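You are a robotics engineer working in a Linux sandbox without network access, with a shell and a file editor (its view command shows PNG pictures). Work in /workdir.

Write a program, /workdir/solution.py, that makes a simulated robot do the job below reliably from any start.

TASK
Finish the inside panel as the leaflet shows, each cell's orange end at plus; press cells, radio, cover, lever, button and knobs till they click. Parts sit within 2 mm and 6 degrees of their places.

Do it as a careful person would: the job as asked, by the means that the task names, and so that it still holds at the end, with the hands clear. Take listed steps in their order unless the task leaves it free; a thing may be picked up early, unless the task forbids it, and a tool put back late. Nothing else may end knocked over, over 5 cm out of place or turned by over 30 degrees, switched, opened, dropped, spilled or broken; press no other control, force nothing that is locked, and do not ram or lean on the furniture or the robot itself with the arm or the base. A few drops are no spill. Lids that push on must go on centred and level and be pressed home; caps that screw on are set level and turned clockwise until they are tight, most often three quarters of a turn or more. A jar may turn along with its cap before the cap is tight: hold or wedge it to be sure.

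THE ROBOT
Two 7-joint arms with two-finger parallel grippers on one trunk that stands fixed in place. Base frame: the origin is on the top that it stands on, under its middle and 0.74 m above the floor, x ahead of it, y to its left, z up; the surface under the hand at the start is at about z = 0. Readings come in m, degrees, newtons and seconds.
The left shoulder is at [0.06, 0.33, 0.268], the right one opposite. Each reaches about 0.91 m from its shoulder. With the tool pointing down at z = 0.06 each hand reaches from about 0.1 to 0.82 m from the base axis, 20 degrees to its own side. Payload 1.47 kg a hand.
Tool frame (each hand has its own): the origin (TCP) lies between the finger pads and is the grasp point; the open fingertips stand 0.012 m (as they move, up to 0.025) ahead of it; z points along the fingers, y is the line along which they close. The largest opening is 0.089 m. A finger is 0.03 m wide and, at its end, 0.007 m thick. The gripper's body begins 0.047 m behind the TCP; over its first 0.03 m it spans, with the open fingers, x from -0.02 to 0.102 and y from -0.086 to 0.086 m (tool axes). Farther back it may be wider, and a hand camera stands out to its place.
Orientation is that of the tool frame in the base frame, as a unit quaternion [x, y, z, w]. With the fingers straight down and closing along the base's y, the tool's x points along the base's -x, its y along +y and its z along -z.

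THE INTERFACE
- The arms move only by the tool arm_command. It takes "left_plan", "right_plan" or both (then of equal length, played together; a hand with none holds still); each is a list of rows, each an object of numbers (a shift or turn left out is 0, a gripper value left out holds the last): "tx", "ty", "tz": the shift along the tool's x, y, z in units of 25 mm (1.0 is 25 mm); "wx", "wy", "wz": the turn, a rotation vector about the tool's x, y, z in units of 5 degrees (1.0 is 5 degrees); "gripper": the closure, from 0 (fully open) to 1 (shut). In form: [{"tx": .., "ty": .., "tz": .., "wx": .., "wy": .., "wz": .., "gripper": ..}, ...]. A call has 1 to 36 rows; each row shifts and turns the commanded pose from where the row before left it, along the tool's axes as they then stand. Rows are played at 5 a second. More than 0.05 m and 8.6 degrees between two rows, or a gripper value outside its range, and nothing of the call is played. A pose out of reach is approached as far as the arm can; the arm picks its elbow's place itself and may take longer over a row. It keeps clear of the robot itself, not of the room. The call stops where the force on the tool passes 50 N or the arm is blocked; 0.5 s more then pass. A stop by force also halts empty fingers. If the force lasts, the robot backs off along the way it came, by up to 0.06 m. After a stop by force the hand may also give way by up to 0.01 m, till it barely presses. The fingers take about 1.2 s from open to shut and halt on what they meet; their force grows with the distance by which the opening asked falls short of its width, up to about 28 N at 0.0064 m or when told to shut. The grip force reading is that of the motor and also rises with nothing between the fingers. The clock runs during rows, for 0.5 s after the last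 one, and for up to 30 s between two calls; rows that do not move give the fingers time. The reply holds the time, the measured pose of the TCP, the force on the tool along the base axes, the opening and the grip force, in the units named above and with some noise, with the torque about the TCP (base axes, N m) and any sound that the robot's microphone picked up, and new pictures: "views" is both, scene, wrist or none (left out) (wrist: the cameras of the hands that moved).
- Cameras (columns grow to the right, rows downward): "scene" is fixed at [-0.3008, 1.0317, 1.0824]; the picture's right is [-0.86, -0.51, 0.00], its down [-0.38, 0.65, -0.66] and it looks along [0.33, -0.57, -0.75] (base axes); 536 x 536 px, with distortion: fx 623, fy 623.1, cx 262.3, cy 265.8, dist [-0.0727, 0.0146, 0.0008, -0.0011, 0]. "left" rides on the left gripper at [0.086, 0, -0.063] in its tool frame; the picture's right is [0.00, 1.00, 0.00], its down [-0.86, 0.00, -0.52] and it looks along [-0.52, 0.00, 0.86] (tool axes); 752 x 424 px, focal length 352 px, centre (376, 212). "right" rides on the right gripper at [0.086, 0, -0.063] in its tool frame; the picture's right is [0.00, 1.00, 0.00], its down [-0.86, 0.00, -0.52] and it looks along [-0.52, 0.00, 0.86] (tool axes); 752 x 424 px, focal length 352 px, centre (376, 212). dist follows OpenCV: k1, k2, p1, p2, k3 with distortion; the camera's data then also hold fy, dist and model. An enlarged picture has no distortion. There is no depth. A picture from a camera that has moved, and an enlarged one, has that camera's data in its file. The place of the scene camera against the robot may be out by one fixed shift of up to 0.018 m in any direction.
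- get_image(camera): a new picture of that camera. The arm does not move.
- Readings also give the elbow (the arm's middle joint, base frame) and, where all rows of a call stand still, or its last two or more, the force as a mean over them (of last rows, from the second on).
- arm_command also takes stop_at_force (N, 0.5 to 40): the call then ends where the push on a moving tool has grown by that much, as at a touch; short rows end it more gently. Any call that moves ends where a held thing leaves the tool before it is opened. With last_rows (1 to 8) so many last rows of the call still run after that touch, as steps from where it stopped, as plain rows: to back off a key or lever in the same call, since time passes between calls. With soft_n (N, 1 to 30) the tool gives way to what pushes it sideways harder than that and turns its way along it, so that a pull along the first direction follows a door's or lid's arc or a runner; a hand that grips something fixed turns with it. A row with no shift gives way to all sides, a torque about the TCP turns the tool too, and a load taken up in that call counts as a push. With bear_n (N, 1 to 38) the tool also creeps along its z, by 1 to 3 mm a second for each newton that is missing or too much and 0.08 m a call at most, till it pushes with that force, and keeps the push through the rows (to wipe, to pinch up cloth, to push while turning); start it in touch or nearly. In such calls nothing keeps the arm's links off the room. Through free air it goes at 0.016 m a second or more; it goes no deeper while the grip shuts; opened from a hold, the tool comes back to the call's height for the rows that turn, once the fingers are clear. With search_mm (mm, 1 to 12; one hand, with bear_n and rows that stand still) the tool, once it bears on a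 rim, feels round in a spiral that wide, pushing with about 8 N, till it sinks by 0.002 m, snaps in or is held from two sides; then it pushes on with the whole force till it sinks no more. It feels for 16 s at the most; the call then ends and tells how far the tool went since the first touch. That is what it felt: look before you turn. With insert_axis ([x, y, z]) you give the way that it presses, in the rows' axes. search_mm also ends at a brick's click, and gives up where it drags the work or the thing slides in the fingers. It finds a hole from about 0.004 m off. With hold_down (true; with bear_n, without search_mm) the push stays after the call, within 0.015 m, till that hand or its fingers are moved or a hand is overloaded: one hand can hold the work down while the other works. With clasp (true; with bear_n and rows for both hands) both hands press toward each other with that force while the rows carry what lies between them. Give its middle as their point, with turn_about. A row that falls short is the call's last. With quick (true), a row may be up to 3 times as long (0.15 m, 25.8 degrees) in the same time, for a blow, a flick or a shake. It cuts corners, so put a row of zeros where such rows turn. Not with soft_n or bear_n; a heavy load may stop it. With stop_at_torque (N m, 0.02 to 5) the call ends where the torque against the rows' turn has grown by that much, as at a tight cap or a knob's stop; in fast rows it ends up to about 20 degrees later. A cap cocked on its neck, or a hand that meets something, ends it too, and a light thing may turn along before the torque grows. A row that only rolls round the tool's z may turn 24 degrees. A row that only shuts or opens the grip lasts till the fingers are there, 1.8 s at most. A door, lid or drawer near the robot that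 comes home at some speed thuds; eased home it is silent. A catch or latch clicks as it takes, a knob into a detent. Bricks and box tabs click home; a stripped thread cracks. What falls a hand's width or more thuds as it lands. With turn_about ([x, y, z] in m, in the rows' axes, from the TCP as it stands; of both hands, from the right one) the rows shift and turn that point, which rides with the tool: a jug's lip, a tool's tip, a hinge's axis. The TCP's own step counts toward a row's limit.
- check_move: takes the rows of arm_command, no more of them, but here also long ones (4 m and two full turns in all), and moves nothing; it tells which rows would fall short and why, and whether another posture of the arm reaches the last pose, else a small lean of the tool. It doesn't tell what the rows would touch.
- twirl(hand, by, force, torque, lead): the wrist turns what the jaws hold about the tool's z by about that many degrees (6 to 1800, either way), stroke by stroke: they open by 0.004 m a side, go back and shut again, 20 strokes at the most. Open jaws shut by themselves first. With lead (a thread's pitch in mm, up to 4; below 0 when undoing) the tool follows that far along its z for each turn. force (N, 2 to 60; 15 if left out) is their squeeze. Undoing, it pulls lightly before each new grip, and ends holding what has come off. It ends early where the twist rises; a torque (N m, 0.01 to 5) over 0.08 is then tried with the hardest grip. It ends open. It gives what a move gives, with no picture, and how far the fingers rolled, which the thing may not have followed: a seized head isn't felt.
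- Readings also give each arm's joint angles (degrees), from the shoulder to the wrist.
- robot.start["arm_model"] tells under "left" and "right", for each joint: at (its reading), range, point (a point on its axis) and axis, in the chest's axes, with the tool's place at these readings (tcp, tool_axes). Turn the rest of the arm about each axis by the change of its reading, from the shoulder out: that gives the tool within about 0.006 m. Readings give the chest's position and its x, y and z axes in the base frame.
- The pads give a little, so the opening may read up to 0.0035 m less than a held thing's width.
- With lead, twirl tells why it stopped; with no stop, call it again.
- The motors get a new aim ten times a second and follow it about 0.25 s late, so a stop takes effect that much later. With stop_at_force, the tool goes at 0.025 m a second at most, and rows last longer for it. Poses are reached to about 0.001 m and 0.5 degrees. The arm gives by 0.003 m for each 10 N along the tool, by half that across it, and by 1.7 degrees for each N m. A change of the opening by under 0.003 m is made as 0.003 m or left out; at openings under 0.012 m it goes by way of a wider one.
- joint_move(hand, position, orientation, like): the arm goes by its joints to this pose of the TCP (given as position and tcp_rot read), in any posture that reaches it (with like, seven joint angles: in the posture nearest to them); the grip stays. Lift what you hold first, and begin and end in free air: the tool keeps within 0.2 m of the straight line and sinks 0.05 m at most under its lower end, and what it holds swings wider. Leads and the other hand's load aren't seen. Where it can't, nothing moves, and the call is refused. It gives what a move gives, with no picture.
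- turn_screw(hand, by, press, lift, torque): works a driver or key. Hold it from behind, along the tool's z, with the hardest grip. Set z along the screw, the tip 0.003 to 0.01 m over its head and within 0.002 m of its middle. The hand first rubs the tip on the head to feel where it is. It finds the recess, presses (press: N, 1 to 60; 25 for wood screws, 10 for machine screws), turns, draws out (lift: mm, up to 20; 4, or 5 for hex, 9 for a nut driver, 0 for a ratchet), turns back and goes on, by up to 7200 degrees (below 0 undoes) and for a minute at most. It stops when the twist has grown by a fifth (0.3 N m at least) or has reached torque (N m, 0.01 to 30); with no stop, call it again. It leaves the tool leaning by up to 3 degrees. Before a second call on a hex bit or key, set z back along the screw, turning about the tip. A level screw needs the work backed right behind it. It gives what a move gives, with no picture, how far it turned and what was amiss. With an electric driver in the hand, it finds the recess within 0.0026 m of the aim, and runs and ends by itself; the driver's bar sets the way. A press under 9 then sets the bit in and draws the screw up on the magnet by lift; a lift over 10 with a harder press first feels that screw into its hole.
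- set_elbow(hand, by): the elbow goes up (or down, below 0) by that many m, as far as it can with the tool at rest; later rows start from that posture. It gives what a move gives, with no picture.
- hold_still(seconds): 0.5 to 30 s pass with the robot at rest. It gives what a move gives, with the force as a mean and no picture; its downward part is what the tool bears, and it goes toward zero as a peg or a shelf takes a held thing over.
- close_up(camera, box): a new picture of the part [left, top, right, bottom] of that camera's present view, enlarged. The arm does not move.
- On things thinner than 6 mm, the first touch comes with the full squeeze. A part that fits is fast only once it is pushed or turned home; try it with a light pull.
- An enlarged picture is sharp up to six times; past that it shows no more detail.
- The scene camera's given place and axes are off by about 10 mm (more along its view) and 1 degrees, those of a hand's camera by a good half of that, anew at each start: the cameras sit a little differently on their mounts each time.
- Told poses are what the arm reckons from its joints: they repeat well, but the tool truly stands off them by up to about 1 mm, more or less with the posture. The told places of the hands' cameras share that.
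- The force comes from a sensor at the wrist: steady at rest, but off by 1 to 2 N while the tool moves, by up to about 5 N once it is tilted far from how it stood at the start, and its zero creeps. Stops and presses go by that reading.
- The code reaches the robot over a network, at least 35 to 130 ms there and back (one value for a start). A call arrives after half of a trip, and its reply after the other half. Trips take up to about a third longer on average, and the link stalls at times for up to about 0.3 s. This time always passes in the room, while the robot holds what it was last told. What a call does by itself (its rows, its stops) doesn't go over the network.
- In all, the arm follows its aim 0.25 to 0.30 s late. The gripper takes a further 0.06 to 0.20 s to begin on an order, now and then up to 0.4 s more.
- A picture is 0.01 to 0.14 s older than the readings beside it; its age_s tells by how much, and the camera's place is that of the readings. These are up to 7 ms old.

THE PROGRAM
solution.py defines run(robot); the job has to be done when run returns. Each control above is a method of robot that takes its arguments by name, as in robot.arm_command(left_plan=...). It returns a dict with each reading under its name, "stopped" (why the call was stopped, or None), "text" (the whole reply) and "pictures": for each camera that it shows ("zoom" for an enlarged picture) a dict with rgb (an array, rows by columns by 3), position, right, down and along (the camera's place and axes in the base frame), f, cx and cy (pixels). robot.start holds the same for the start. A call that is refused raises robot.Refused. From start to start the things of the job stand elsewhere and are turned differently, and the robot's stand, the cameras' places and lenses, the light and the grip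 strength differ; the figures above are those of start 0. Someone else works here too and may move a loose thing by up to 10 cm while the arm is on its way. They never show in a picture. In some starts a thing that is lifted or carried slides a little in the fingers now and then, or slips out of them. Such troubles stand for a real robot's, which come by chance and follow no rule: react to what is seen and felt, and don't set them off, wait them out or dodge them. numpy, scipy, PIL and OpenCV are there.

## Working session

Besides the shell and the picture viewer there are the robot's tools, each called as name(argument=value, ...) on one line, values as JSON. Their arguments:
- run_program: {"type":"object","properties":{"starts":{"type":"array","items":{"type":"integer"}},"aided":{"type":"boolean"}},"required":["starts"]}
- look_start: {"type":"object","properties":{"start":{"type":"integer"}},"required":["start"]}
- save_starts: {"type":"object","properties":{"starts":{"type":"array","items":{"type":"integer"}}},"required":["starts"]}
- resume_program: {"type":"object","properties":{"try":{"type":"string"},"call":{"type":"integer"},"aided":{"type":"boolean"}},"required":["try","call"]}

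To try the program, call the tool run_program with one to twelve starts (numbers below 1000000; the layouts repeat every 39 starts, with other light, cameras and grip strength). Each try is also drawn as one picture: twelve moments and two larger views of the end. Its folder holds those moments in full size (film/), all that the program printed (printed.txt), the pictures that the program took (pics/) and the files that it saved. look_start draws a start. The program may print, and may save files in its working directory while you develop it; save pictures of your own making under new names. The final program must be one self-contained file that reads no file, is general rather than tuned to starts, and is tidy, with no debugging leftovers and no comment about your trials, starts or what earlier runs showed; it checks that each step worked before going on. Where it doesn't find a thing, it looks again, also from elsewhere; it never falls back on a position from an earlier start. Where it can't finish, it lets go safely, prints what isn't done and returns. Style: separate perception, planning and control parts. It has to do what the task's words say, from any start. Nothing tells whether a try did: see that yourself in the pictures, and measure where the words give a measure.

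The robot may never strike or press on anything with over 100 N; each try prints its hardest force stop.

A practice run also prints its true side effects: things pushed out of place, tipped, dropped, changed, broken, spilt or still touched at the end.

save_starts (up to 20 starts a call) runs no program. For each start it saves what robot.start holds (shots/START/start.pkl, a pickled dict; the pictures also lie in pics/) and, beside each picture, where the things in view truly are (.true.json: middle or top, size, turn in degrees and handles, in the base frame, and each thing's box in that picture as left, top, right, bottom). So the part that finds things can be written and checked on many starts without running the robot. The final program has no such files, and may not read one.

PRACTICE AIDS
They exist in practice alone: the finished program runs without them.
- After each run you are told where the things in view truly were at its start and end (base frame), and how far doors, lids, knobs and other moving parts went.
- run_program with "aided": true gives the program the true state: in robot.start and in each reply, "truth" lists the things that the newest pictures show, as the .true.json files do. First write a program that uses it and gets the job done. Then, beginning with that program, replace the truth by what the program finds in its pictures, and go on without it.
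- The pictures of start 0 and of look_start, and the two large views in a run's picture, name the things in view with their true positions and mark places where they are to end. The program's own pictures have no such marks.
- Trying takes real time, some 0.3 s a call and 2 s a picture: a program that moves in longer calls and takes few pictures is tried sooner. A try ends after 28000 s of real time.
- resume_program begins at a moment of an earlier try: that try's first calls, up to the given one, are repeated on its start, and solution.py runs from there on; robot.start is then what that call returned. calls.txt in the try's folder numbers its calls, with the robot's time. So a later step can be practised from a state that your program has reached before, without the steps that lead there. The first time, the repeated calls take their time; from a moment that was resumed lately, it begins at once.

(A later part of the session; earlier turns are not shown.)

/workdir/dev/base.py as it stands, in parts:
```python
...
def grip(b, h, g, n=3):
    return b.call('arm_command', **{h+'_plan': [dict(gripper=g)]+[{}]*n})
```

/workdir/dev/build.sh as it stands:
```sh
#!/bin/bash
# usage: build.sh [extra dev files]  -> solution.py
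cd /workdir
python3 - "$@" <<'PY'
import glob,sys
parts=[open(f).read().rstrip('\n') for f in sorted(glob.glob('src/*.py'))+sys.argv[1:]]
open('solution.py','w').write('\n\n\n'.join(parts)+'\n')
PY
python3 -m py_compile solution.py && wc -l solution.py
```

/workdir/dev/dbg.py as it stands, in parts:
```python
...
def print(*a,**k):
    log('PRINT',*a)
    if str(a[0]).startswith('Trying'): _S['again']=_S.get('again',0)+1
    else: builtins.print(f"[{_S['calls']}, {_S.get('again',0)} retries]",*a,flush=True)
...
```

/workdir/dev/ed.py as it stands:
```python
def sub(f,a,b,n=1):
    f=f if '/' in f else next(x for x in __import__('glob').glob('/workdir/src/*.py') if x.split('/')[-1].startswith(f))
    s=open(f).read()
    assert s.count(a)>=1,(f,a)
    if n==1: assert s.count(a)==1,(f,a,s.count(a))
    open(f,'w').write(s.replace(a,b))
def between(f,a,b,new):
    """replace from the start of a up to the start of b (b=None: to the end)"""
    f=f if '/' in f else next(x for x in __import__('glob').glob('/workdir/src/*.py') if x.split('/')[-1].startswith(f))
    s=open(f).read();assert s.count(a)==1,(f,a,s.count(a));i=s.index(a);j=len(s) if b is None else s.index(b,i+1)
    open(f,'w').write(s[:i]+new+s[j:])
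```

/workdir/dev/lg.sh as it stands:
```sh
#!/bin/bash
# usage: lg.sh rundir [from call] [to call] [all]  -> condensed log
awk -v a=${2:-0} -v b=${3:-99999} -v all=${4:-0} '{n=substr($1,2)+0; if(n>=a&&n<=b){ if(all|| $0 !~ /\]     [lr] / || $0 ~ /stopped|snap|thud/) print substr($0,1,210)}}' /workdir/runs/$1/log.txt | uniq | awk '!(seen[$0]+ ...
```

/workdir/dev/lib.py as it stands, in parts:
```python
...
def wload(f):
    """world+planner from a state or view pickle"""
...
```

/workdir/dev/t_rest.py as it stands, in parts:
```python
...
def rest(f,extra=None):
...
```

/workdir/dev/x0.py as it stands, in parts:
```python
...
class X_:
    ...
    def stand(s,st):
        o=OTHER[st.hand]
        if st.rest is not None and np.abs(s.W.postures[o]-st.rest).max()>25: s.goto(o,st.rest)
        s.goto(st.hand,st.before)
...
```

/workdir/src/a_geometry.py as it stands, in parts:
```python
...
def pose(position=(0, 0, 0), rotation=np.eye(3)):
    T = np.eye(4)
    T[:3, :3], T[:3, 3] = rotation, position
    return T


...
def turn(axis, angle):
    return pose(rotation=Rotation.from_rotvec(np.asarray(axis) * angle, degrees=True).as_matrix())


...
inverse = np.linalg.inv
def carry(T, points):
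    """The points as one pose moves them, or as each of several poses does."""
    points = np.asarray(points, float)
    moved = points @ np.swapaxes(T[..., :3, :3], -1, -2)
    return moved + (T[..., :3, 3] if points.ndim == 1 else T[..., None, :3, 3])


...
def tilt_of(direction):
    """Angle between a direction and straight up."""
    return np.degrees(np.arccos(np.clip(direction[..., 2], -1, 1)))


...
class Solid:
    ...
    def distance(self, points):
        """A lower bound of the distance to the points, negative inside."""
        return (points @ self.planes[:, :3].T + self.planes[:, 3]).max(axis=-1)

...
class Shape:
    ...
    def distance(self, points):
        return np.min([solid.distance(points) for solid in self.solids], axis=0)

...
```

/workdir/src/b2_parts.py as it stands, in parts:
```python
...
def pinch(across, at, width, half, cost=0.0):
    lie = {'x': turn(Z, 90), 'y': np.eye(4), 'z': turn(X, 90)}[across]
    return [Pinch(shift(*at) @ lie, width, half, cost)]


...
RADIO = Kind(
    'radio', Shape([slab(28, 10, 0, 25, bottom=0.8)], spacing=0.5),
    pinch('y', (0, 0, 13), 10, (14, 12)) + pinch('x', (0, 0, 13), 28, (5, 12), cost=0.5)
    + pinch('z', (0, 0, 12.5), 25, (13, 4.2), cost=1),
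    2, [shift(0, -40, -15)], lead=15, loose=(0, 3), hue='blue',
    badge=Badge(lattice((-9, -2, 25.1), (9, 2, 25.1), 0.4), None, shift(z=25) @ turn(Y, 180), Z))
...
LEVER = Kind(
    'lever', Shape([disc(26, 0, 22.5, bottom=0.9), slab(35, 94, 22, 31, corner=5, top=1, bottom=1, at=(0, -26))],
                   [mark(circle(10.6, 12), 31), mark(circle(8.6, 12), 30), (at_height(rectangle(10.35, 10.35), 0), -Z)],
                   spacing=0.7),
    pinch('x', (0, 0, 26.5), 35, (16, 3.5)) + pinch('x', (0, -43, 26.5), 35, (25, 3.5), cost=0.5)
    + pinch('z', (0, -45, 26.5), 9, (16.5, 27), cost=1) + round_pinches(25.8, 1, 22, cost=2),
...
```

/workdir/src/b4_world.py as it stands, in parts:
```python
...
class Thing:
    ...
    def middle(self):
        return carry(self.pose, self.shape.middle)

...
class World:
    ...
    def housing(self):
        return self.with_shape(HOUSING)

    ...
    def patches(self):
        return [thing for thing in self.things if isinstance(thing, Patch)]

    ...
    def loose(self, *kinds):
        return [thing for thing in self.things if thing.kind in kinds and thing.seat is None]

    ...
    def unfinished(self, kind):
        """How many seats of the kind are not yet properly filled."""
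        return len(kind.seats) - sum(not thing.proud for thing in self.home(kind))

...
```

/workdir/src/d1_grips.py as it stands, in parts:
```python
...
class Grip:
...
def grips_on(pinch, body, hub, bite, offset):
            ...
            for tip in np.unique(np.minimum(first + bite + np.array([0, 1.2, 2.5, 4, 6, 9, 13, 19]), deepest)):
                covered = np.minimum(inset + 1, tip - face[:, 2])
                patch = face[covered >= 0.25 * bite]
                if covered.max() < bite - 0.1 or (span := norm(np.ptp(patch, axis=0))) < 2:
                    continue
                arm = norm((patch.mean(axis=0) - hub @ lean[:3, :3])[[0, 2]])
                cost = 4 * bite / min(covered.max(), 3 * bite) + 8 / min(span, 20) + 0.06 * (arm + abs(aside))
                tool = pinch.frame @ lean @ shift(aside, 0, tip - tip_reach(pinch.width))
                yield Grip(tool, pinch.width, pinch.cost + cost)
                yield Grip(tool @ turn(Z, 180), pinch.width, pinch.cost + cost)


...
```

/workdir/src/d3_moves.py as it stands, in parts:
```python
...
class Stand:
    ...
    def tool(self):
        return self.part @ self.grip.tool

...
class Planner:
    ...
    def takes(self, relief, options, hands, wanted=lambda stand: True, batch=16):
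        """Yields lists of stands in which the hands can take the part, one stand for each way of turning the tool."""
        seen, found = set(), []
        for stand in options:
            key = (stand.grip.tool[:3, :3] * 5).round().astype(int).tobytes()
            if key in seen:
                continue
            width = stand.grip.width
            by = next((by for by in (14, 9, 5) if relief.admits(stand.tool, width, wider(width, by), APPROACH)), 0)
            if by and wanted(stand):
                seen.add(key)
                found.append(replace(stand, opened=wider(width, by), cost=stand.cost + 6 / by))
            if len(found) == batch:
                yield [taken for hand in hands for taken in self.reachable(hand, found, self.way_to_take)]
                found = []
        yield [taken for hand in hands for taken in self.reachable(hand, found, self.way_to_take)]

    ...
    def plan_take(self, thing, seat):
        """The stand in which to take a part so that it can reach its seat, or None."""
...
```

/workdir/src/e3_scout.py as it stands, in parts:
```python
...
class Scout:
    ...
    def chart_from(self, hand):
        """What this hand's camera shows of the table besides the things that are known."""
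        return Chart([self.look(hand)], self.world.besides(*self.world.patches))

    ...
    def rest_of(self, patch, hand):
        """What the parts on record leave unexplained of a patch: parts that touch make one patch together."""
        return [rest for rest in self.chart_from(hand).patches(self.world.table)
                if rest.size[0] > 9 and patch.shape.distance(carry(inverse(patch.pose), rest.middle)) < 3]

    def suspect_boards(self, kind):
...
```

```bash
cd /workdir && grep -n "HUES" src/*.py | head; grep -n "hue=" src/b2_parts.py; sed -n 1,195p src/b2_parts.py
```

```text
src/b2_parts.py:9:HUES = {
src/c2_chart.py:62:        self.hues = {hue: np.zeros(self.SIZE) for hue in HUES}
src/c2_chart.py:71:                total += HUES[hue](view.sample(view.colour, pixels)) * strange
src/c3_parts.py:106:            shown = 5 * (HUES[kind.badge.hue](colour).mean() if kind.badge.hue else norm(colour[:, ::2].std(axis=0)))
src/c3_parts.py:118:    shares = {hue: test(colour).sum() / max(len(colour), 1) for hue, test in HUES.items()}
90:def knob_kind(name, blade, diameter, shoulder, y, hue=None):
98:    return Kind(name, shape, pinches, 2, [shift(0, y, -9)], lead=9, loose=(0, 2), hue=hue)
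109:    2, [shift(0, -40, -15)], lead=15, loose=(0, 3), hue='blue',
124:    hue='yellow', base=CARRIER,
135:    2, [shift(0, HUB, -10)], lead=10, loose=(0, 3), clicks=False, hue='yellow')
# ======================================================================================
# Models: the parts, the housing and the furniture
#
# A part's frame has its origin at the foot of the axis along which it goes in, and is parallel to the
# housing's frame once the part is home. That lies in the middle of the housing's top, y toward the knobs.
# ======================================================================================

# Tests on a view's colour: (blue over red, want of green, brightness), all in logarithms.
HUES = {
    'blue': lambda colour: colour[..., 0] > 0.45,
    'red': lambda colour: (colour[..., 0] < -0.6) & (colour[..., 1] > 0.45),
    'yellow': lambda colour: (colour[..., 0] < -0.6) & (colour[..., 1] < 0.45),
}


@dataclass
class Pinch:
    """Two opposite faces that the pads can take: a frame between them with its y across, and their half sizes."""
    frame: np.ndarray
    width: float
    half: tuple
    cost: float = 0.0
    leans: tuple = tuple(range(0, 360, 15))     # the directions from which the fingers may come


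def pinch(across, at, width, half, cost=0.0):
    lie = {'x': turn(Z, 90), 'y': np.eye(4), 'z': turn(X, 90)}[across]
    return [Pinch(shift(*at) @ lie, width, half, cost)]


def round_pinches(diameter, low, high, cost=0.0):
    return [Pinch(shift(z=(low + high) / 2) @ turn(Z, angle), diameter, (0, (high - low) / 2), cost)
            for angle in range(0, 180, 15)]


@dataclass
class Badge:
    """A mark that tells the ends of a part apart."""
    points: np.ndarray
    hue: str                    # None for print
    flip: np.ndarray            # turns the part end for end
    facing: np.ndarray          # the line along which it is seen best


@dataclass(eq=False)
class Kind:
    name: str
    shape: Shape
    pinches: list
    order: int                  # in how many positions about its axis it looks the same
    seats: list                 # where it ends in the housing's frame
    lead: float                 # how far above its seat it first meets its socket
    loose: tuple = (0,)         # how far above its seat the fingers may let it go
    clicks: bool = True
    bite: float = 3.0           # how far the pads must reach onto its faces
    axis: np.ndarray = field(default_factory=lambda: Z)
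    hue: str = None
    badge: Badge = None
    base: 'Kind' = None         # the part that forms its socket, where the housing doesn't

    @property
    def turns(self):
        return np.array([turn(self.axis, 360 * k / self.order) for k in range(self.order)])

    def upright(self, T):
        """The same pose with a part that can roll rolled until its z points highest."""
        return T @ turn(X, -np.degrees(np.arctan2(T[2, 1], T[2, 2]))) if self.axis is X else T

    def probes(self):
        """Points on its edges, enough to tell what it touches."""
        return np.r_[self.shape.points[::7], self.shape.corners]

    def filling(self):
        points = lattice(self.shape.low + 0.3, self.shape.high - 0.3, max(1.2, self.shape.radius / 22))
        return points[self.shape.distance(points) < 0]


def mark(outline, z, at=(0, 0)):
    return at_height(outline + at, z), Z


def carrier_shape():
    solids = [slab(58, 90, 0, 3, bottom=0.8)] + [slab(3, 90, 2.8, 20.5, top=0.6, at=(x, 0)) for x in (27.5, -27.5)]
    solids += [slab(24, 3, 2.8, 8.5, top=0.7, at=(0, y + side)) for y in CELL_ROWS for side in (9, -9)]
    return Shape(solids, [mark(rectangle(3, 6.6), 3.3, (-16.5, y)) for y in CELL_ROWS], spacing=0.8)


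def knob_kind(name, blade, diameter, shoulder, y, hue=None):
    shape = Shape([slab(blade, 4, 0, 9.5, bottom=0.6), disc(diameter, 9, shoulder, top=1, bottom=0.8),
                   slab(diameter - 0.4, 8.2, shoulder - 0.5, 26, corner=2.2, top=1)], spacing=0.5)
    fin = (0, 0, (shoulder + 25) / 2), (25 - shoulder) / 2
    pinches = (pinch('y', fin[0], 8.2, (diameter / 2 - 2.5, fin[1]))
               + pinch('x', fin[0], diameter - 0.4, (2, fin[1]), cost=3)
               + pinch('y', (0, 0, 5), 4, (blade / 2, 4), cost=2) + pinch('x', (0, 0, 5), blade, (2, 4), cost=2)
               + round_pinches(diameter, 9.8, shoulder - 1, cost=2))
    return Kind(name, shape, pinches, 2, [shift(0, y, -9)], lead=9, loose=(0, 2), hue=hue)


CELL_ROWS = (32.25, 10.75, -10.75, -32.25)
POCKET, HUB = -110.0, 12.0
LYING = turn(Y, 90)

RADIO = Kind(
    'radio', Shape([slab(28, 10, 0, 25, bottom=0.8)], spacing=0.5),
    pinch('y', (0, 0, 13), 10, (14, 12)) + pinch('x', (0, 0, 13), 28, (5, 12), cost=0.5)
    + pinch('z', (0, 0, 12.5), 25, (13, 4.2), cost=1),
    2, [shift(0, -40, -15)], lead=15, loose=(0, 3), hue='blue',
    badge=Badge(lattice((-9, -2, 25.1), (9, 2, 25.1), 0.4), None, shift(z=25) @ turn(Y, 180), Z))
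CARRIER = Kind(
    'carrier', carrier_shape(),
    pinch('x', (0, 0, 10.5), 58, (45, 9.5))
    + pinch('x', (27.5, 0, 14), 3, (45, 6), cost=3) + pinch('x', (-27.5, 0, 14), 3, (45, 6), cost=3),
    1, [shift(0, POCKET, -15)], lead=15, loose=(0, 2, 4), clicks=False,
    badge=Badge(np.concatenate([lattice((16, y - 2, 3.4), (20, y + 2, 3.4), 0.8) for y in CELL_ROWS]
                               + [lattice((26.8, -40, 20.7), (28.2, 40, 20.7), 1.4)]), 'red', turn(Z, 180), Y))
CELL = Kind(
    'cell', Shape([carry(LYING, solid) for solid in (disc(14.26, -25, 10, bottom=0.7), disc(14.26, 10, 24.1, top=0.7),
                                                     disc(5, 21, 25, sides=12))], spacing=0.6),
    [Pinch(turn(X, roll), 14.26, (23.5, 0), abs(roll) / 15, tuple(range(135, 226, 5)))
     for roll in (0, 15, -15, 30, -30)],
    24, [shift(0, POCKET + y, -4.9) for y in CELL_ROWS], lead=17, loose=(7, 9, 11, 13), bite=1.2, axis=X,
    hue='yellow', base=CARRIER,
    badge=Badge(carry(LYING, disc(14.5, 13, 22, top=0.1, bottom=0.1)), 'yellow', turn(Z, 180), Y))
COVER = Kind(
    'cover', Shape([slab(66, 100, 0, 9, corner=5, top=1), slab(32, 12, 8.5, 17.7, corner=2, top=0.8)], spacing=0.8),
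    pinch('y', (0, 0, 13), 12, (14, 4)) + pinch('x', (0, 0, 13), 32, (4, 4), cost=1)
    + pinch('x', (0, 0, 4), 66, (45, 4), cost=1),
    2, [shift(0, POCKET, 0)], lead=6)
CASSETTE = Kind(
    'cassette', Shape([disc(32, 0, 9.9, top=0.2, bottom=0.5), slab(40, 6, 0, 9.9), disc(22, 9.5, 18, top=1)],
                      [mark(rectangle(10.35, 10.35), 18), mark(rectangle(8.5, 8.5), 17)], spacing=0.5),
    round_pinches(22, 10, 17) + round_pinches(32, 0.5, 9.7, cost=1),
    2, [shift(0, HUB, -10)], lead=10, loose=(0, 3), clicks=False, hue='yellow')
SPINDLE = Kind(
    'spindle', Shape([slab(8, 8, 0, 40, top=0.8, bottom=0.8)], spacing=0.5),
    pinch('x', (0, 0, 20), 8, (4, 19)) + pinch('y', (0, 0, 20), 8, (4, 19)),
    4, [shift(0, HUB, -15)], lead=23, loose=(0, 4), clicks=False, base=CASSETTE)
LEVER = Kind(
    'lever', Shape([disc(26, 0, 22.5, bottom=0.9), slab(35, 94, 22, 31, corner=5, top=1, bottom=1, at=(0, -26))],
                   [mark(circle(10.6, 12), 31), mark(circle(8.6, 12), 30), (at_height(rectangle(10.35, 10.35), 0), -Z)],
                   spacing=0.7),
    pinch('x', (0, 0, 26.5), 35, (16, 3.5)) + pinch('x', (0, -43, 26.5), 35, (25, 3.5), cost=0.5)
    + pinch('z', (0, -45, 26.5), 9, (16.5, 27), cost=1) + round_pinches(25.8, 1, 22, cost=2),
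    1, [shift(0, HUB, 8)], lead=17, base=SPINDLE)
BUTTON = Kind(
    'button', Shape([disc(8, 0, 7.5, bottom=0.7, sides=16), disc(21, 6.8, 14.5, top=1.5)], spacing=0.5),
    round_pinches(20.6, 7.2, 13) + round_pinches(8, 0.7, 6.8, cost=1)
    + pinch('z', (0, 0, 7.25), 14.5, (2.4, 2.4), cost=2),
    24, [shift(0, HUB, 32)], lead=7, base=LEVER)
RED_KNOB = knob_kind('privacy knob', 8, 23, 13, 115.5, 'red')
BLACK_KNOB = knob_kind('thumb knob', 12, 27, 14, 68)

STEPS = (RADIO, CARRIER, CELL, COVER, CASSETTE, SPINDLE, LEVER, BUTTON, RED_KNOB, BLACK_KNOB)
PALE = (CARRIER, SPINDLE, BUTTON)       # their colour is lost on the white boards


def housing_shape():
    marks = [mark(circle(4.5, 12), 0.5, at) for at in ((26, -53.8), (-26, -53.8), (0, 157.5))]
    marks.append(mark(circle(5, 12), 0, (26, -18)))
    for wider, z in ((2, 0), (0, -1)):
        for across, along, y in ((58.4, 90.4, POCKET), (28.2, 10.2, -40), (12.3, 4.3, 68), (8.3, 4.3, 115.5)):
            marks.append(mark(rectangle(across + wider, along + wider), z, (0, y)))
        half = circle(32.9 + wider, 32)[1:16:2]
        notch = np.array([40.4 + wider, 6.4 + wider]) / 2
        half[[0, -1], 1] = notch[1]
        half = np.r_[[notch], half, [notch * [-1, 1]]]
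        marks.append(mark(np.r_[half, -half], z, (0, HUB)))
    return Shape([slab(70, 335, -26, 0, corner=7.5, top=1, at=(0, -1))], marks, spacing=0.8)


HOUSING = housing_shape()
HOUSING_TOP = 35.0
HOUSING_PLAN, POCKET_PLAN = ((-35, 35), (-168.5, 166.5)), ((-29.5, 29.5), (POCKET - 45.5, POCKET + 45.5))
POCKET_WALLS = Shape(fence(HOUSING_PLAN, POCKET_PLAN, (-26, 0)) + [block(*POCKET_PLAN, (-26, -15))], spacing=50)
SUNKEN = shift(z=-0.7)      # walls that hide what lies in the housing must leave the chamfers of its sockets in sight
FIXTURE = Shape([block((-59, 47), (-192, 192), (-35, -22))]
                + fence(((-42, 42), (-175, 175)), HOUSING_PLAN, (-26, -10)), spacing=4)
HOLDER = (-35, 75, 5)       # where the spindle stands on the parts board
PEGS = Shape([slab(26, 26, 5, 18, at=HOLDER[:2]), slab(22, 18, 5, 15, at=(-35, 15)), slab(22, 18, 5, 15, at=(-35, -45)),
              slab(7.6, 7.6, 5, 20, at=(35, 73)), slab(20, 9, 5, 27, at=(35, 5)),
              disc(16, 5, 13, sides=12) + (35, -88, 0)], spacing=2)
PARTS_BOARD = Shape([slab(140, 220, 0, 5, corner=6)] + [peg.corners for peg in PEGS.solids], spacing=2)
CELL_BOARD = Shape([slab(70, 190, 0, 5, corner=6, top=0.7)]
                   + [slab(28, 3, 4.8, 10.5, top=0.8, at=(0, 48 * k + side))
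                      for k in (-1.5, -0.5, 0.5, 1.5) for side in (9, -9)], spacing=2)
BOARDS, BOARD_TOP = (PARTS_BOARD, CELL_BOARD), 5.0
EASEL = Shape([np.r_[block((-96, 97), (-210, 210), (0, 3)), block((55, 97), (-210, 210), (265,))]], spacing=5)
MAST = Shape([disc(106, 0, 55), block((-140, 35), (-35, 35), (50, 90)), block((-140, 73), (-26, 26), (86, 103)),
              loft((circle(44, 8) + (-5, 0), 100), (circle(44, 8) + (-200, 0), 1000))], spacing=20)
ARM_FOOT = Shape([disc(130, 0, 12), disc(96, 0, 200), block((-95, -40), (-30, 30), (0, 55))], spacing=20)
BEHIND = Shape([block((-700, -130), (-1000, 1000), (0, 330))], spacing=200)     # room that the cameras never see
BEYOND = Shape([block((0, 800), (-1500, 1500), (0, 1500))], spacing=500)        # past the table's far edge
AHEAD = Shape([block((360, 800), (-700, 700), (0, 268))], spacing=200)          # where the easel may stand
```

```bash
cd /workdir && cat src/c3_parts.py; cat dev/t_rest.py
```

```text
# ======================================================================================
# Perception: which part lies at a place, and how
# ======================================================================================

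def turned_down(direction):
    return pose(rotation=Rotation.align_vectors([-Z], [direction])[0].as_matrix())


def poses_on_level(kind, downs):
    """The part with each direction that makes a difference pointing down, its middle over the origin."""
    distinct = []
    for down in downs:
        if all((carry(kind.turns, down) @ other).max() < 0.96 for other in distinct):
            distinct.append(down)
    return [shift(*-carry(T, kind.shape.middle)[:2], -carry(T, kind.shape.corners)[:, 2].min()) @ T
            for T in map(turned_down, distinct)]


@functools.cache
def resting_poses(kind):
    """The ways in which a part can lie on a level surface."""
    corners = kind.shape.corners - kind.filling.mean(axis=0)
    faces = ConvexHull(corners).equations
    tipped = unit(at_height(circle(0.1, 12), -1))
    return poses_on_level(kind, [
        down for *down, offset in faces[np.argsort(-faces[:, 3])]
        if (corners @ (tipped @ turned_down(down)[:3, :3]).T).max(axis=0).min() > 0.02 - offset])


@functools.cache
def leaning_poses(kind, count=110):
    """The ways in which it can lie against something, evenly spread."""
    heights, angles = np.linspace(-0.99, 0.99, count), np.arange(count) * np.pi * (3 - np.sqrt(5))
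    across = np.sqrt(1 - heights[:, None] ** 2) * np.c_[np.cos(angles), np.sin(angles)]
    return poses_on_level(kind, np.c_[across, heights])


def ring_round(mask, width):
    return (cv2.dilate(mask.astype(np.uint8), np.ones((2 * width + 1,) * 2)) > 0) & ~mask


def evidence_picture(view):
    """Three layers: two for the way in which an edge runs at each pixel, one for whether it is foreign."""
    down, right = np.gradient(cv2.GaussianBlur(view.tone, (0, 0), 0.9), axis=(0, 1))
    doubled = np.dstack([(down ** 2 - right ** 2).sum(axis=2), -2 * (down * right).sum(axis=2)])
    slope = np.sqrt(norm(doubled))
    plain = slope / (slope + 5) * (1 - view.taken)
    layers = np.dstack([unit(doubled) * plain[..., None], np.nan_to_num(view.foreign, nan=0.5) * (1 - view.taken)])
    return cv2.GaussianBlur(layers.astype(np.float32), (0, 0), 1.8)


def template(view, shape, T):
    """What the evidence picture should show of a shape at this pose."""
    index, rim = shape.seen_from(carry(inverse(T), view.eye))
    points = carry(T, shape.points[index])
    pixels = view.project(points)
    x, y = ((view.project(points + shape.tangents[index] @ T[:3, :3].T * 0.1) - pixels) * (1 + rim[:, None])).T
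    lengths = np.hypot(x, y) + 1e-9
    layers = np.zeros((*view.size[::-1], 3), np.float32)
    columns, rows = np.clip(pixels.round().astype(int), 0, view.size - 1).T
    np.add.at(layers[..., :2], (rows, columns), np.c_[x * x - y * y, 2 * x * y] / lengths[:, None] / lengths.sum())
    inside = view.cover([(shape, T)])
    ring = ring_round(inside, 4)
    layers[..., 2] = 0.5 * (inside / inside.sum() - ring / ring.sum())
    return layers


def guesses(view, kind, rests, place, reach):
    """Rough poses for a part that lies in one of the given ways within reach of a place, the likeliest first."""
    pitch = kind.shape.radius / 40
    slack = int(reach / pitch)
    near = view.window(place + 10 * Z, pitch, 54)
    picture = evidence_picture(view.window(place + 10 * Z, pitch, 54 + slack))
    found = []
    for rest in rests:
        middle = near.on_level(near.size // 2, place[2] + carry(rest, kind.shape.middle)[2])
        period = 360 // kind.order if abs(rest[2, :3] @ kind.axis) > 0.99 else 360
        trials = []
        for yaw in range(0, period, 10):
            T = shift(*middle[:2], place[2]) @ turn(Z, yaw) @ rest
            scores = cv2.matchTemplate(picture, template(near, kind.shape, T), cv2.TM_CCORR)
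            for _ in range(3 if slack > 60 else 1):
                _, score, _, corner = cv2.minMaxLoc(scores)
                cv2.circle(scores, corner, 40, -9, cv2.FILLED)
                move = near.on_level(near.size // 2 + corner - slack, middle[2]) - middle
                trials.append((score, yaw, shift(*move) @ T))
        for handicap in (0, 0.05, 0.1):
            if trials:
                score, yaw, T = max(trials, key=lambda trial: trial[0])
                found.append((score - handicap, T))
                trials = [trial for trial in trials if 25 < (trial[1] - yaw) % period < period - 25
                          or norm(carry(trial[2] - T, kind.shape.middle)) > 0.8 * kind.shape.radius]
    return [T for _, T in sorted(found, key=lambda guess: -guess[0])]


def badge_evidence(view, kind, T):
    """Up to 1 each for seeing the part's badge where the pose has it and for missing it at the other end."""
    total = 0.0
    for sign, end in ((1, T), (-1, T @ kind.badge.flip)):
        points = carry(end, kind.badge.points)
        seen = view.holds(view.project(points)) & ~view.blocked(points, 0.5)
        seen &= ~kind.shape.hides(carry(inverse(T), points), carry(inverse(T), view.eye), -0.02)
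        pixels = view.project(points[seen])
        if seen.mean() > 0.2 and np.linalg.eigvalsh(np.cov(pixels.T))[0] > 2:
            colour = view.sample(view.colour, pixels)
            shown = 5 * (HUES[kind.badge.hue](colour).mean() if kind.badge.hue else norm(colour[:, ::2].std(axis=0)))
            total += sign * np.clip(2 * shown - 1, -1, 1)
    return total


def standing_out(view, kind, T):
    """Up to 0.25 where the pose covers what is foreign; less for each hue that the part shouldn't or should have."""
    inside = view.cover([(kind.shape, T)])
    ring = ring_round(inside, int(3 * view.focal / view.depth(T[:3, 3])) + 1)
    within, around = (np.r_[np.nan_to_num(view.foreign[mask & (view.taken == 0)], nan=unknown), [0.5] * 50].mean()
                      for mask, unknown in ((inside, 0.75), (ring, 0.25)))
    colour = view.colour[inside & (view.taken == 0)]
    shares = {hue: test(colour).sum() / max(len(colour), 1) for hue, test in HUES.items()}
    wrong = sum(share < 0.08 if hue == kind.hue else hue != 'blue' and share > 0.15 for hue, share in shares.items())
    return 0.25 * (within - around) - 0.3 * wrong


@dataclass
class Match:
    kind: Kind
    pose: np.ndarray
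    quality: float              # above GOOD_MATCH for a part that is really there
    weight: float               # grows with how much of the picture the part explains
    leaning: bool = False


GOOD_MATCH, SURE_MATCH = 0.6, 0.7
STRAY_REACH = 40.0


def match(view, kind, start, spread, reach):
    fit = fit_shape([(view, kind.shape)], start, spread, shift(*carry(start, kind.shape.middle)), reach, most=250)
    if not fit.length:
        return Match(kind, start, 0.0, 0.0)
    points = carry(fit.pose, kind.shape.points[kind.shape.seen_from(carry(inverse(fit.pose), view.eye))[0]])
    in_sight = (view.holds(view.project(points)) & ~view.blocked(points)).mean()
    quality = ((fit.support + fit.outline) / 2 + standing_out(view, kind, fit.pose)) * min(1, in_sight / 0.4)
    return Match(kind, kind.upright(fit.pose), quality, np.sqrt(fit.length) * (quality - 0.35))


def heaviest(matches, count):
    return sorted(matches, key=lambda found: -found.weight)[:count]


def laid_down(view, found, world):
    """The match with the part resting on the level under it, in the way that is nearest to how it seemed."""
    kind, middle = found.kind, carry(found.pose, found.kind.shape.middle)
    downs = -np.concatenate([rest @ kind.turns for rest in resting_poses(kind)])[:, 2, :3] @ found.pose[:3, :3].T
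    down = downs[downs[:, 2].argmin()]
    if kind.order > 4 and 5 < tilt_of(found.pose[:3, :3] @ kind.axis) < 175:
        across = unit(np.cross(found.pose[:3, :3] @ kind.axis, Z))
        down = unit(down - across * (down @ across))
    T = shift(*middle) @ turned_down(down) @ shift(*-middle) @ found.pose
    corners = carry(T, kind.shape.corners)
    low = corners[:, 2].min()
    level = np.median(world.level_at(corners[corners[:, 2] < low + 1, :2]))
    start = shift(*view.on_level(view.project(middle), middle[2] + level - low) - middle) @ T
    return match(view, kind, start, (1, 1, 0.2, 0.3, 0.3, 2), 1.5)


def settled(view, found, world):
    """A rough match made exact: the part rests on the level under it, unless it plainly leans on something."""
    kind, lying = found.kind, laid_down(view, found, world)
    leaning = match(view, kind, lying.pose, (2, 2, 2, 6, 6, 4), kind.shape.radius / 6)
    leaning = match(view, kind, leaning.pose, (1, 1, 1, 3, 3, 2), 2)
    lying, = heaviest([lying, laid_down(view, leaning, world)], 1)
    uneven = np.ptp(world.ground_under(carry(lying.pose, kind.probes))) > 1.5
    tilted = tilt_of((leaning.pose @ inverse(lying.pose))[:3, 2]) > (2 if uneven else 4)
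    better = leaning.quality > lying.quality + (0.04 if uneven else 0.12)
    return replace(leaning, leaning=True) if tilted and better else lying


def recognise(view, patch, kinds, world):
    """The best match in one view for one of the kinds resting at a patch, or None."""
    place = np.r_[patch.pose[:2, 3], world.level_at(patch.pose[None, :2, 3])]
    rough = [match(view, kind, T, (2, 2, 0.3, 0.3, 0.3, 5), kind.shape.radius / 8) for kind in kinds
             for T in guesses(view, kind, resting_poses(kind), place, patch.play(kind))[:7]]
    exact = [settled(view, found, world) for found in heaviest(rough, 3)]
    return max((found for found in exact if found.quality > GOOD_MATCH), key=lambda found: found.weight, default=None)


def in_both(views, kind, T):
    """The match on which two views agree, from a pose that is nearly right."""
    fit = fit_shape([(view, kind.shape) for view in views], T, (2, 2, 2, 5, 5, 5),
                    shift(*carry(T, kind.shape.middle)), 2.5, most=250)
    both = [match(view, kind, fit.pose, (0.5, 0.5, 0.5, 0, 0, 0), 1) for view in views]
    return Match(kind, kind.upright(fit.pose), np.mean([m.quality for m in both]), sum(m.weight for m in both), True)


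def pinned_down(found, view, across):
    """A match from one view, its distance and its tilt set right by a view from another side."""
    kind, middle = found.kind, carry(found.pose, found.kind.shape.middle)
    ray, sights = unit(middle - view.eye), [(view, kind.shape), (across, kind.shape)]
    frames = [shift(*middle + way * ray) @ inverse(turned_down(ray)) for way in (0, -10, 10, -20, 20, -30, 30)]
    fit = max((fit_shape(sights, shift(*frame[:3, 3] - middle) @ found.pose, (1, 1, 5, 4, 4, 2), frame, 6, most=120)
               for frame in frames), key=lambda fit: fit.support)
    return in_both((view, across), kind, fit.pose)


def grounded(found, view, across, world):
    """The same, but its distance is set by what it must rest on; so the two cameras may disagree by a few mm."""
    kind, points = found.kind, carry(found.pose, found.kind.probes)
    moves = np.arange(-30, 30, 1.5)[:, None] * unit(points.mean(axis=0) - view.eye)
    move = min(moves, key=lambda move: abs(np.min(points[:, 2] + move[2] - world.ground_under(points + move)[0])))
    T, across = shift(*move) @ found.pose, copy.copy(across)
    seen = match(across, kind, T, (2, 2, 2, 0.5, 0.5, 0.5), 5).pose
    across.pose = shift(*carry(T, kind.shape.middle) - carry(seen, kind.shape.middle)) @ across.pose
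    found = in_both((view, across), kind, T)
    return replace(found, quality=found.quality - 0.06, weight=0.85 * found.weight)


def seat_under(kind, T, world):
    """The free seat that a part lies squarely in or just above, if any."""
    for seat in (seat @ spin for seat in world.free_seats(kind) for spin in kind.turns):
        distance, angle = apart(world.housing.pose @ seat, T)
        if norm((T - world.housing.pose @ seat)[:2, 3]) < 3.5 and angle < 9 and distance < kind.lead:
            return seat
    return None


def possible(found, world):
    """Whether a part can be there: it neither hangs in the air nor lies inside something, other than its socket."""
    kind, points = found.kind, carry(found.pose, found.kind.probes)
    over = points[:, 2] - world.ground_under(points)
    ends = [found.pose] + ([found.pose @ kind.badge.flip] if kind.badge else [])
    return over.min() < 4 and over.max(axis=0).min() > -4 or any(
        norm((T - world.housing.pose @ seat)[:2, 3]) < 6 and abs(T[2, 2]) > 0.85
        and T[2, 3] > HOUSING_TOP + seat[2, 3] - 3 for T in ends for seat in world.free_seats(kind))


def search(views, patch, kind, world):
    """The match on which two views agree for a part that lies anyhow near a patch, in a seat perhaps; or None."""
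    place, reach = patch.pose[:2, 3], max(STRAY_REACH * patch.stray, patch.play(kind))
    levels = world.level_at(place + np.r_[circle(reach, 8), circle(2 * reach, 16)])
    inner = np.median(levels[:8])
    levels = [inner] + [level for level in (levels.min(), levels.max()) if abs(level - inner) > 12]
    seats = [shift(z=height) @ world.housing.pose @ seat @ spin for seat in world.free_seats(kind)
             for height in np.linspace(0, kind.lead, 3) for spin in kind.turns[:1 if kind.order > 4 else 2]]
    seats = [T for T in seats if norm(T[:2, 3] - place) < reach + kind.shape.radius]
    best, ways = Match(kind, np.eye(4), 0.0, 0.0), [(resting_poses(kind), 12), (leaning_poses(kind), 20)]
    for (rests, count), (view, across) in itertools.product(ways[:len(patch.looks) - 1], (views[::-1], views)):
        starts = [T for level in levels for T in guesses(view, kind, rests, np.r_[place, level], reach)[:count]]
        rough = [match(view, kind, T, (2, 2, 2, 7, 7, 6), kind.shape.radius / 5) for T in starts + seats]
        exact = [pinned_down(found, view, across) for found in heaviest(rough, 4)]
        exact += [grounded(found, view, across, world) for found in heaviest(rough, 2) if found.quality > SURE_MATCH]
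        best, = heaviest([found for found in exact if possible(found, world)] + [best], 1)
        if best.quality > SURE_MATCH:
            break
    if best.quality < GOOD_MATCH:
        return None
    lying = laid_down(views[-1], best, world)
    near = norm(carry(lying.pose, kind.shape.corners) - carry(best.pose, kind.shape.corners)).max() < 4
    return replace(lying, quality=best.quality) if near and lying.quality > best.quality - 0.08 else best


def right_way_round(views, found):
    """The match, turned end for end if the badge says so; None if the views don't tell."""
    if not found.kind.badge:
        return found
    evidence = sum(badge_evidence(view, found.kind, found.pose) for view in views)
    if abs(evidence) < 0.4:
        return None
    turned = found.pose @ (found.kind.badge.flip if evidence < 0 else np.eye(4))
    return replace(found, pose=match(views[-1], found.kind, turned, (0.5, 0.5, 0.2, 0.3, 0.3, 1), 1).pose)


def confirm(view, thing):
    """The pose of a loose part as a new view shows it, or None if it is no longer there."""
    spread = (2, 2, 1, 2, 2, 2) if thing.leaning else (3, 3, 0.2, 0.3, 0.3, 3)
    found = match(view, thing.kind, thing.pose, spread, 6)
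    turned = thing.kind.badge and badge_evidence(view, thing.kind, found.pose) < -0.4
    return found.pose if found.quality > GOOD_MATCH - (0.15 if thing.leaning else 0.08) and not turned else None


def find_in_hand(view, tool, load, slack=1.0):
    """The pose in the tool of a held part, which may have slid or swivelled between the pads."""
    pads = tool @ shift(z=tip_reach(load.width) - 4)
    sights, start = [(view, load.kind.shape)], tool @ load.in_tool
    held = fit_shape(sights, start, np.array([0.6, 0.3, 0.6, 0.5, 3, 2]) * slack, pads, 2.5 * slack)
    slid = fit_shape(sights, start, (4, 0.3 * slack, 4, 0.5 * slack, 12, 2), pads, 12)
    slid = fit_shape(sights, slid.pose, (1, 0.3, 1, 0.5, 3, 2), pads, 2.5)
    return inverse(tool) @ (slid if slid.support > held.support + 0.1 else held).pose


def find_socket(views, housing, seat, base=None):
    """Where a seat lies, from ever closer views of the housing and of the part that forms its socket, if any."""
    for view, doubt in zip(views, (2.0, 0.7)):
        fit = fit_shape([(view, HOUSING)], housing, np.array([1, 1, 0, 0, 0, 0.2]) * doubt,
                        housing @ shift(y=seat[1, 3]), 2 * doubt)
        housing = fit.pose if fit.support > 0.25 else housing
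    if base is None:
        return housing, housing @ seat
    view = copy.copy(views[-1])
    view.blockers = [(shape, T) for shape, T in view.blockers if shape is not base.kind.shape]
    start = housing @ base.seat
    fit = fit_shape([(view, base.shape)], start, (0.5, 0.5, 0.1, 0.1, 0.1, 0.7), housing @ seat, 1.5)
    return housing, (fit.pose if fit.support > 0.4 else start) @ inverse(base.seat) @ seat
exec(open('/workdir/dev/lib.py').read())
def rest(f,extra=None):
    W,P,v,d=wload(f)
    if not d['items'] and extra is None: return
    n,T=extra or d['items'][0];k=_KD[n];W.things.append(Thing(k.shape,T,k))
    v.blockers=[b for b in v.blockers if b[0] not in (*BOARDS,MAST,ARM_FOOT,POCKET_WALLS)]+[(k.shape,T)]
    pt,size,_=d['extra']['patch'][:3];patch=Patch(pt,size[::-1] if 0 else size,{})
    big=(np.sort(size)>Patch.of(k,T).size+12).any()
    r=[p for p in Chart([v],W.besides(*W.patches)).patches(W.table) if p.size[0]>9 and norm(p.middle[:2]-pt[:2,3])<size.max()/2+10]
    if r: print(f[5:],big,[(p.size.round().tolist(),{h:round(float(x),2) for h,x in p.hues.items()}) for p in r],flush=True)
for f in sorted(glob.glob('runs/03[38]*/v*_rec_lever.pkl')+glob.glob('runs/033*/v*_rec_c[ao][rv]*.pkl')+glob.glob('runs/038*/v*_rec_cover.pkl')): rest(f)
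```

```bash
cd /workdir && python3 - <<'E'
exec(open('/workdir/dev/ed.py').read())
sub('e3','''        """What the parts on record leave unexplained of a patch: parts that touch make one patch together."""
        return [rest for rest in self.chart_from(hand).patches(self.world.table)
                if rest.size[0] > 9 and patch.shape.distance(carry(inverse(patch.pose), rest.middle)) < 3]
''','''        """What the parts on record leave unexplained of a patch, shadows apart: parts that touch make one patch."""
        return [rest for rest in self.chart_from(hand).patches(self.world.table)
                if rest.size[0] > 9 and (rest.hues['blue'] < 0.8 or self.world.unfinished(RADIO))
                and patch.shape.distance(carry(inverse(patch.pose), rest.middle)) < 3]
''')
sub('d1','''    cost: float = 0.0


def grips_on''','''    cost: float = 0.0
    site: tuple = ()            # where on the part, seen along its axis


def grips_on''')
sub('d1','''                yield Grip(tool, pinch.width, pinch.cost + cost)
                yield Grip(tool @ turn(Z, 180), pinch.width, pinch.cost + cost)
''','''                for spin in (0, 180):
                    yield Grip(tool @ turn(Z, spin), pinch.width, pinch.cost + cost, tuple(pinch.frame[:2, 3]))
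''')
sub('d3','''"""Yields lists of stands in which the hands can take the part, one stand for each way of turning the tool."""''','''"""Yields lists of stands in which the hands can take the part, one for each site and turn of the tool."""''')
sub('d3','''key = (stand.grip.tool[:3, :3] * 5).round().astype(int).tobytes()''','''key = stand.grip.site, (stand.grip.tool[:3, :3] * 5).round().astype(int).tobytes()''')
E
awk 'length>120' src/*.py; cat dev/lib.py | head -60; dev/build.sh dev/dbg.py
cat > dev/t_l30.py <<'E'
exec(open('/workdir/dev/lib.py').read())
for f in sys.argv[1:]:
    W,P=wload(f)[:2]
    if not W.postures: W.postures=wload('runs/038_start264/s0310.pkl')[0].postures
    P.refused=[]
    for th in W.loose(LEVER):
        t=time.time();b=P.plan_take(th,W.housing.pose@LEVER.seats[0])
        print(f,th.middle.round(),b and (b.hand,round(b.cost,1),b.grip.width,b.grip.site,round(float(tilt_of(-b.tool[:3,2])))),round(time.time()-t))
E
ls runs/041*/ | head -30
```

```text
import pickle,glob,sys,os,time
for _f in sorted(glob.glob('/workdir/src/*.py')): exec(compile(open(_f).read(),_f,'exec'))
np.set_printoptions(precision=2,suppress=True,linewidth=170)
def loadp(f): return pickle.load(open(f,'rb'))
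def draw(view,shape,T,im=None,col=(0,255,0),sc=1,gamma=.7):
    if im is None:
        im=(255*(view.rgb/255.)**gamma).astype(np.uint8)[:,:,::-1].copy()
        if sc!=1: im=cv2.resize(im,None,fx=sc,fy=sc,interpolation=cv2.INTER_CUBIC)
    i,rim=shape.seen_from(carry(inverse(T),view.eye));P=carry(T,shape.points[i]);P=P[~view.blocked(P)]
    for u in (view.project(P)+.5)*sc-.5:
        u=np.round(u).astype(int)
        if 0<=u[0]<im.shape[1] and 0<=u[1]<im.shape[0]: im[u[1],u[0]]=col
    return im
def tile(ims,cols,out='/workdir/dev/m1.png'):
    H=max(i.shape[0] for i in ims);W=max(i.shape[1] for i in ims);rows=-(-len(ims)//cols)
    M=np.zeros((rows*H,cols*W,3),np.uint8)
    for k,im in enumerate(ims): M[k//cols*H:k//cols*H+im.shape[0],k%cols*W:k%cols*W+im.shape[1]]=im
    cv2.imwrite(out,M)
def label(im,t): cv2.putText(im,str(t),(3,14),0,.45,(0,255,255),1);return im
def vload(f):
    d=loadp(f if f.endswith('pkl') else glob.glob(f+'*.pkl')[0]);v=View.__new__(View)
    v.tool,v.pose,v.focal,v.centre,v.rgb=d['tool'],d['pose'],d['focal'],d['centre'],d['rgb'];v.size=np.array(v.rgb.shape[1::-1]);v.gains=d.get('gains',np.ones(3))
    v.hand=d['hand'];v.readings=d['readings']
    v.blockers=[(finger_shape(round(1000*d['readings'][v.hand+'_finger_gap'])),v.tool)];return v
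def refine(fn,p,V,Ts,fixed=(),rounds=4,spread=(1,1,1,.25,.25,.25),first=2.5):
    p=dict(p);S=fn(p);keys=[k for k in p if k not in fixed]
    def merit(S,sg):
        tot=0;n=0
        for v,T in zip(V,Ts):
            e=edge_evidence(v,S,T,T,1.2,900)
            if e: tot+=(e[2]*np.exp(-.5*(e[1]/np.hypot(sg,.5*e[3])[:,None])**2)).max(1).mean();n+=1
        return tot/n
    for r in range(rounds):
        Ts=[fit_shape([(v,S)],T,spread,frame=T@shift(*S.middle),reach=first if r==0 else .8).pose for v,T in zip(V,Ts)]
        for k in keys:
            st=[.5,.25,.12,.06][r];sg=[.25,.15,.1,.08][r]
            c=[p[k]+d*st for d in((0,-1,1,-2,2)+((-3,3,-4,4,-6,6) if r==0 else ())) if p[k]+d*st>0 or p[k]<=0]
            m=[merit(fn({**p,k:x}),sg) for x in c];m[0]+=.0015
            p[k]=c[int(np.argmax(m))]
        S=fn(p)
    print({k:round(v,2) for k,v in p.items()},round(merit(S,.1),2));print('   ',[untwist(T).round(1).tolist() for T in Ts])
    return [draw(v,S,T,gamma=.55) for v,T in zip(V,Ts)]
def sload(n):
    d=loadp(glob.glob(f'/workdir/runs/*_start{n}/survey.pkl')[-1])
    for r in d['recs']+d['cal']:
        for p in [r['pic']]+[z['pic'] for z in r.get('zooms',[])]: p['rgb']=cv2.imdecode(p['rgb'],1)
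    return d
SURVEYS=[39,43,45,47,48,50,52,57,61,64,69,70,73,76]
def survey(n):
    d=sload(n);M=loadp('/workdir/dev/mounts.pkl')[n];W=World(d['start']);views=[];T={}
    for r in d['recs']:
        v=View(r['pic'],r['tcp'],M[r['hand']],np.ones(3));v.hand=r['hand'];v.gap=r['gap'];v.postures=r['postures'];views.append(v);v.blockers=[(finger_shape(round(r['gap'])),v.tool)]
        v.zooms=[]
        for z in r['zooms']:
            w=View(z['pic'],r['tcp'],M[r['hand']],np.ones(3));w.name=z['name'];w.middle=z['middle'];w.blockers=[(finger_shape(round(r['gap'])),w.tool)];v.zooms.append(w)
        for t in r['truth']: T[t['name'],tuple(np.round(t.get('centre',[0])[:2],2))]=t
    return W,views,list(T.values())
def _dbg():
    s=open('/workdir/dev/dbg.py').read();g=globals()
    exec(s[s.index('_SH='):s.index('def _draw')],g);exec(s[s.index('def _restore'):s.index('def _wrap')],g)
2853 solution.py
calls.txt
film
film.png
log.txt
pics
printed.txt
s0300.pkl
s0319.pkl
s0329.pkl
s0337.pkl
s0349.pkl
s0360.pkl
s0366.pkl
s0380.pkl
s0392.pkl
s0399.pkl
s0407.pkl
s0424.pkl
s0435.pkl
solution.py
v0303_rec_lever.jpg
v0303_rec_lever.pkl
v0305_rec_none.jpg
v0305_rec_none.pkl
v0309_rec_none.jpg
v0309_rec_none.pkl
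v0314_pre_lever.jpg
v0314_pre_lever.pkl
v0319_in_lever.jpg
v0319_in_lever.pkl
```

```bash
cd /workdir && export OMP_NUM_THREADS=1 && python3 dev/t_l30.py runs/041_start264/v0314_pre_lever.pkl runs/029_start147/v0314_pre_lever.pkl; cat runs/041_start264/printed.txt; dev/lg.sh 041_start264 300 345 | cut -c1-170
```

```text
runs/041_start264/v0314_pre_lever.pkl [ 48. 217.  10.] ('right', np.float64(18.4), 35, (np.float64(0.0), np.float64(-43.0)), 5) 5
runs/029_start147/v0314_pre_lever.pkl [ 47. 217.  10.] ('left', np.float64(34.2), 35, (np.float64(0.0), np.float64(-43.0)), 10) 23
[443, 0 retries] All parts are fitted.
[446, 0 retries] end clock 932.7 cpu 127 wall 476
[300 565.7] ADVANCE lever
[300 565.7]   plan_look 1s right cost 5.3 tilt 10 w 88.8 open 89 short 0.0 grip [  81.8  155.4  165.1 -151.1   87.3   13.2]
[303 572.8]   recognise 6s [ 44.4 220.3] [56.6 98.4] ['lever'] -> ('lever', 0.89, False, array([ 48. , 217. ,   9.6]), 20, None)
[305 572.8]   recognise 9s [ 61.6 201.3] [10.9 32.2] ['button', 'thumb knob', 'privacy knob'] -> None
[305 572.8]   plan_look 1s right cost 6.8 tilt 5 w 88.8 open 89 short 0.0 grip [  -5.7  162.4  269.3   45.3 -169.2    2. ]
[309 596.6]   recognise 13s [ 61.6 201.3] [10.9 32.2] ['button', 'thumb knob', 'privacy knob', 'lever'] -> None
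[309 596.6]   plan_take 6s right cost 18.4 tilt 5 w 35.0 open 49 short 0.0 grip [  -0.   -59.9   44.9  119.3 -119.3   15.7]
[309 596.6]   plan_push 0s [ 48.  217.    9.6] None
[314 622.1]   confirm lever [-0.5 -0.1 -0.2 -0.1  0.1 -0. ] 0.99 [ 47.5 216.8   9.5]
[319 630.5]   in hand lever [-0.5 -0.1  0.1 -0.  -0.2 -0.1] sup 0.77 0.91
[319 630.5] ADVANCE lever
[319 630.5]   plan_put 0s right cost 2.8 tilt 15 w 34.8 open 39 short 0 grip [  -0.   -60.1   45.1  119.3 -119.3   15.5]
[324 639.9]   in hand lever [-0.1  0.   0.1 -0.1 -0.2 -0. ] sup 0.77 0.92
[324 639.9]   socket housing moved [ 0.9 -0.5  0.  -0.  -0.   0. ] sup [0.7, 0.67] base [ 0.  0.  0.  0.  0. -0.] at [ 270.1 -139.1   43. ]
[326 646.4]     r rows16 stop_at_force=6 p [ 270.2 -198.8   89.2] e [0. 0. 0.] gap 34.8 F [ 0.  -0.2 -0.2] stopped in row 15   
[327 648.2]   lowered to -2.63
[329 652.7] ADVANCE lever
[329 652.7]   plan_press 0s right cost 0.6 tilt 0 w 0.0 open 0 short 0.0 grip [  -0.    -0.    24.3 -127.3  127.3    0. ]
[334 660.4]     r rows9 stop_at_force=14 p [ 270.8 -138.5   99.8] e [0. 0. 0.] gap 0.0 F [ 0.  -0.4  0.8] stopped in row 9 (  
[335 662.4]     r rows8 stop_at_force=28 p [ 270.7 -138.6   99.8] e [0. 0. 0.] gap 0.0 F [ 0.3 -0.2  0.5] stopped in row 7 (  
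[336 664.9]     r rows11 stop_at_force=40 p [ 270.5 -139.    98.4] e [0. 0. 0.] gap 0.0 F [ 0.1 -0.5  1. ] stopped in row 10  snap 
[337 666.8]   pressed; clicks 1
[337 666.8] ADVANCE button
[337 666.8]   plan_look 1s right cost 3.7 tilt 5 w 88.8 open 89 short 0.0 grip [ 365.   -21.8  179.4  124.7 -124.7    5.4]
[340 671.9]   recognise 9s [365.  12.] [22. 24.] ['button', 'thumb knob', 'privacy knob'] -> ('button', 0.95, False, array([364.7,  11.7,   7.3]), 0, None)
[340 671.9]   plan_take 3s right cost 9.2 tilt 0 w 20.6 open 35 short 0.0 grip [ -0.    0.   32.5 180.    0.    0. ]
[344 689.8]   confirm button [ 0.   0.7 -0.   0.   0.1 -0.5] 0.95 [364.7  12.4   7.2]
```

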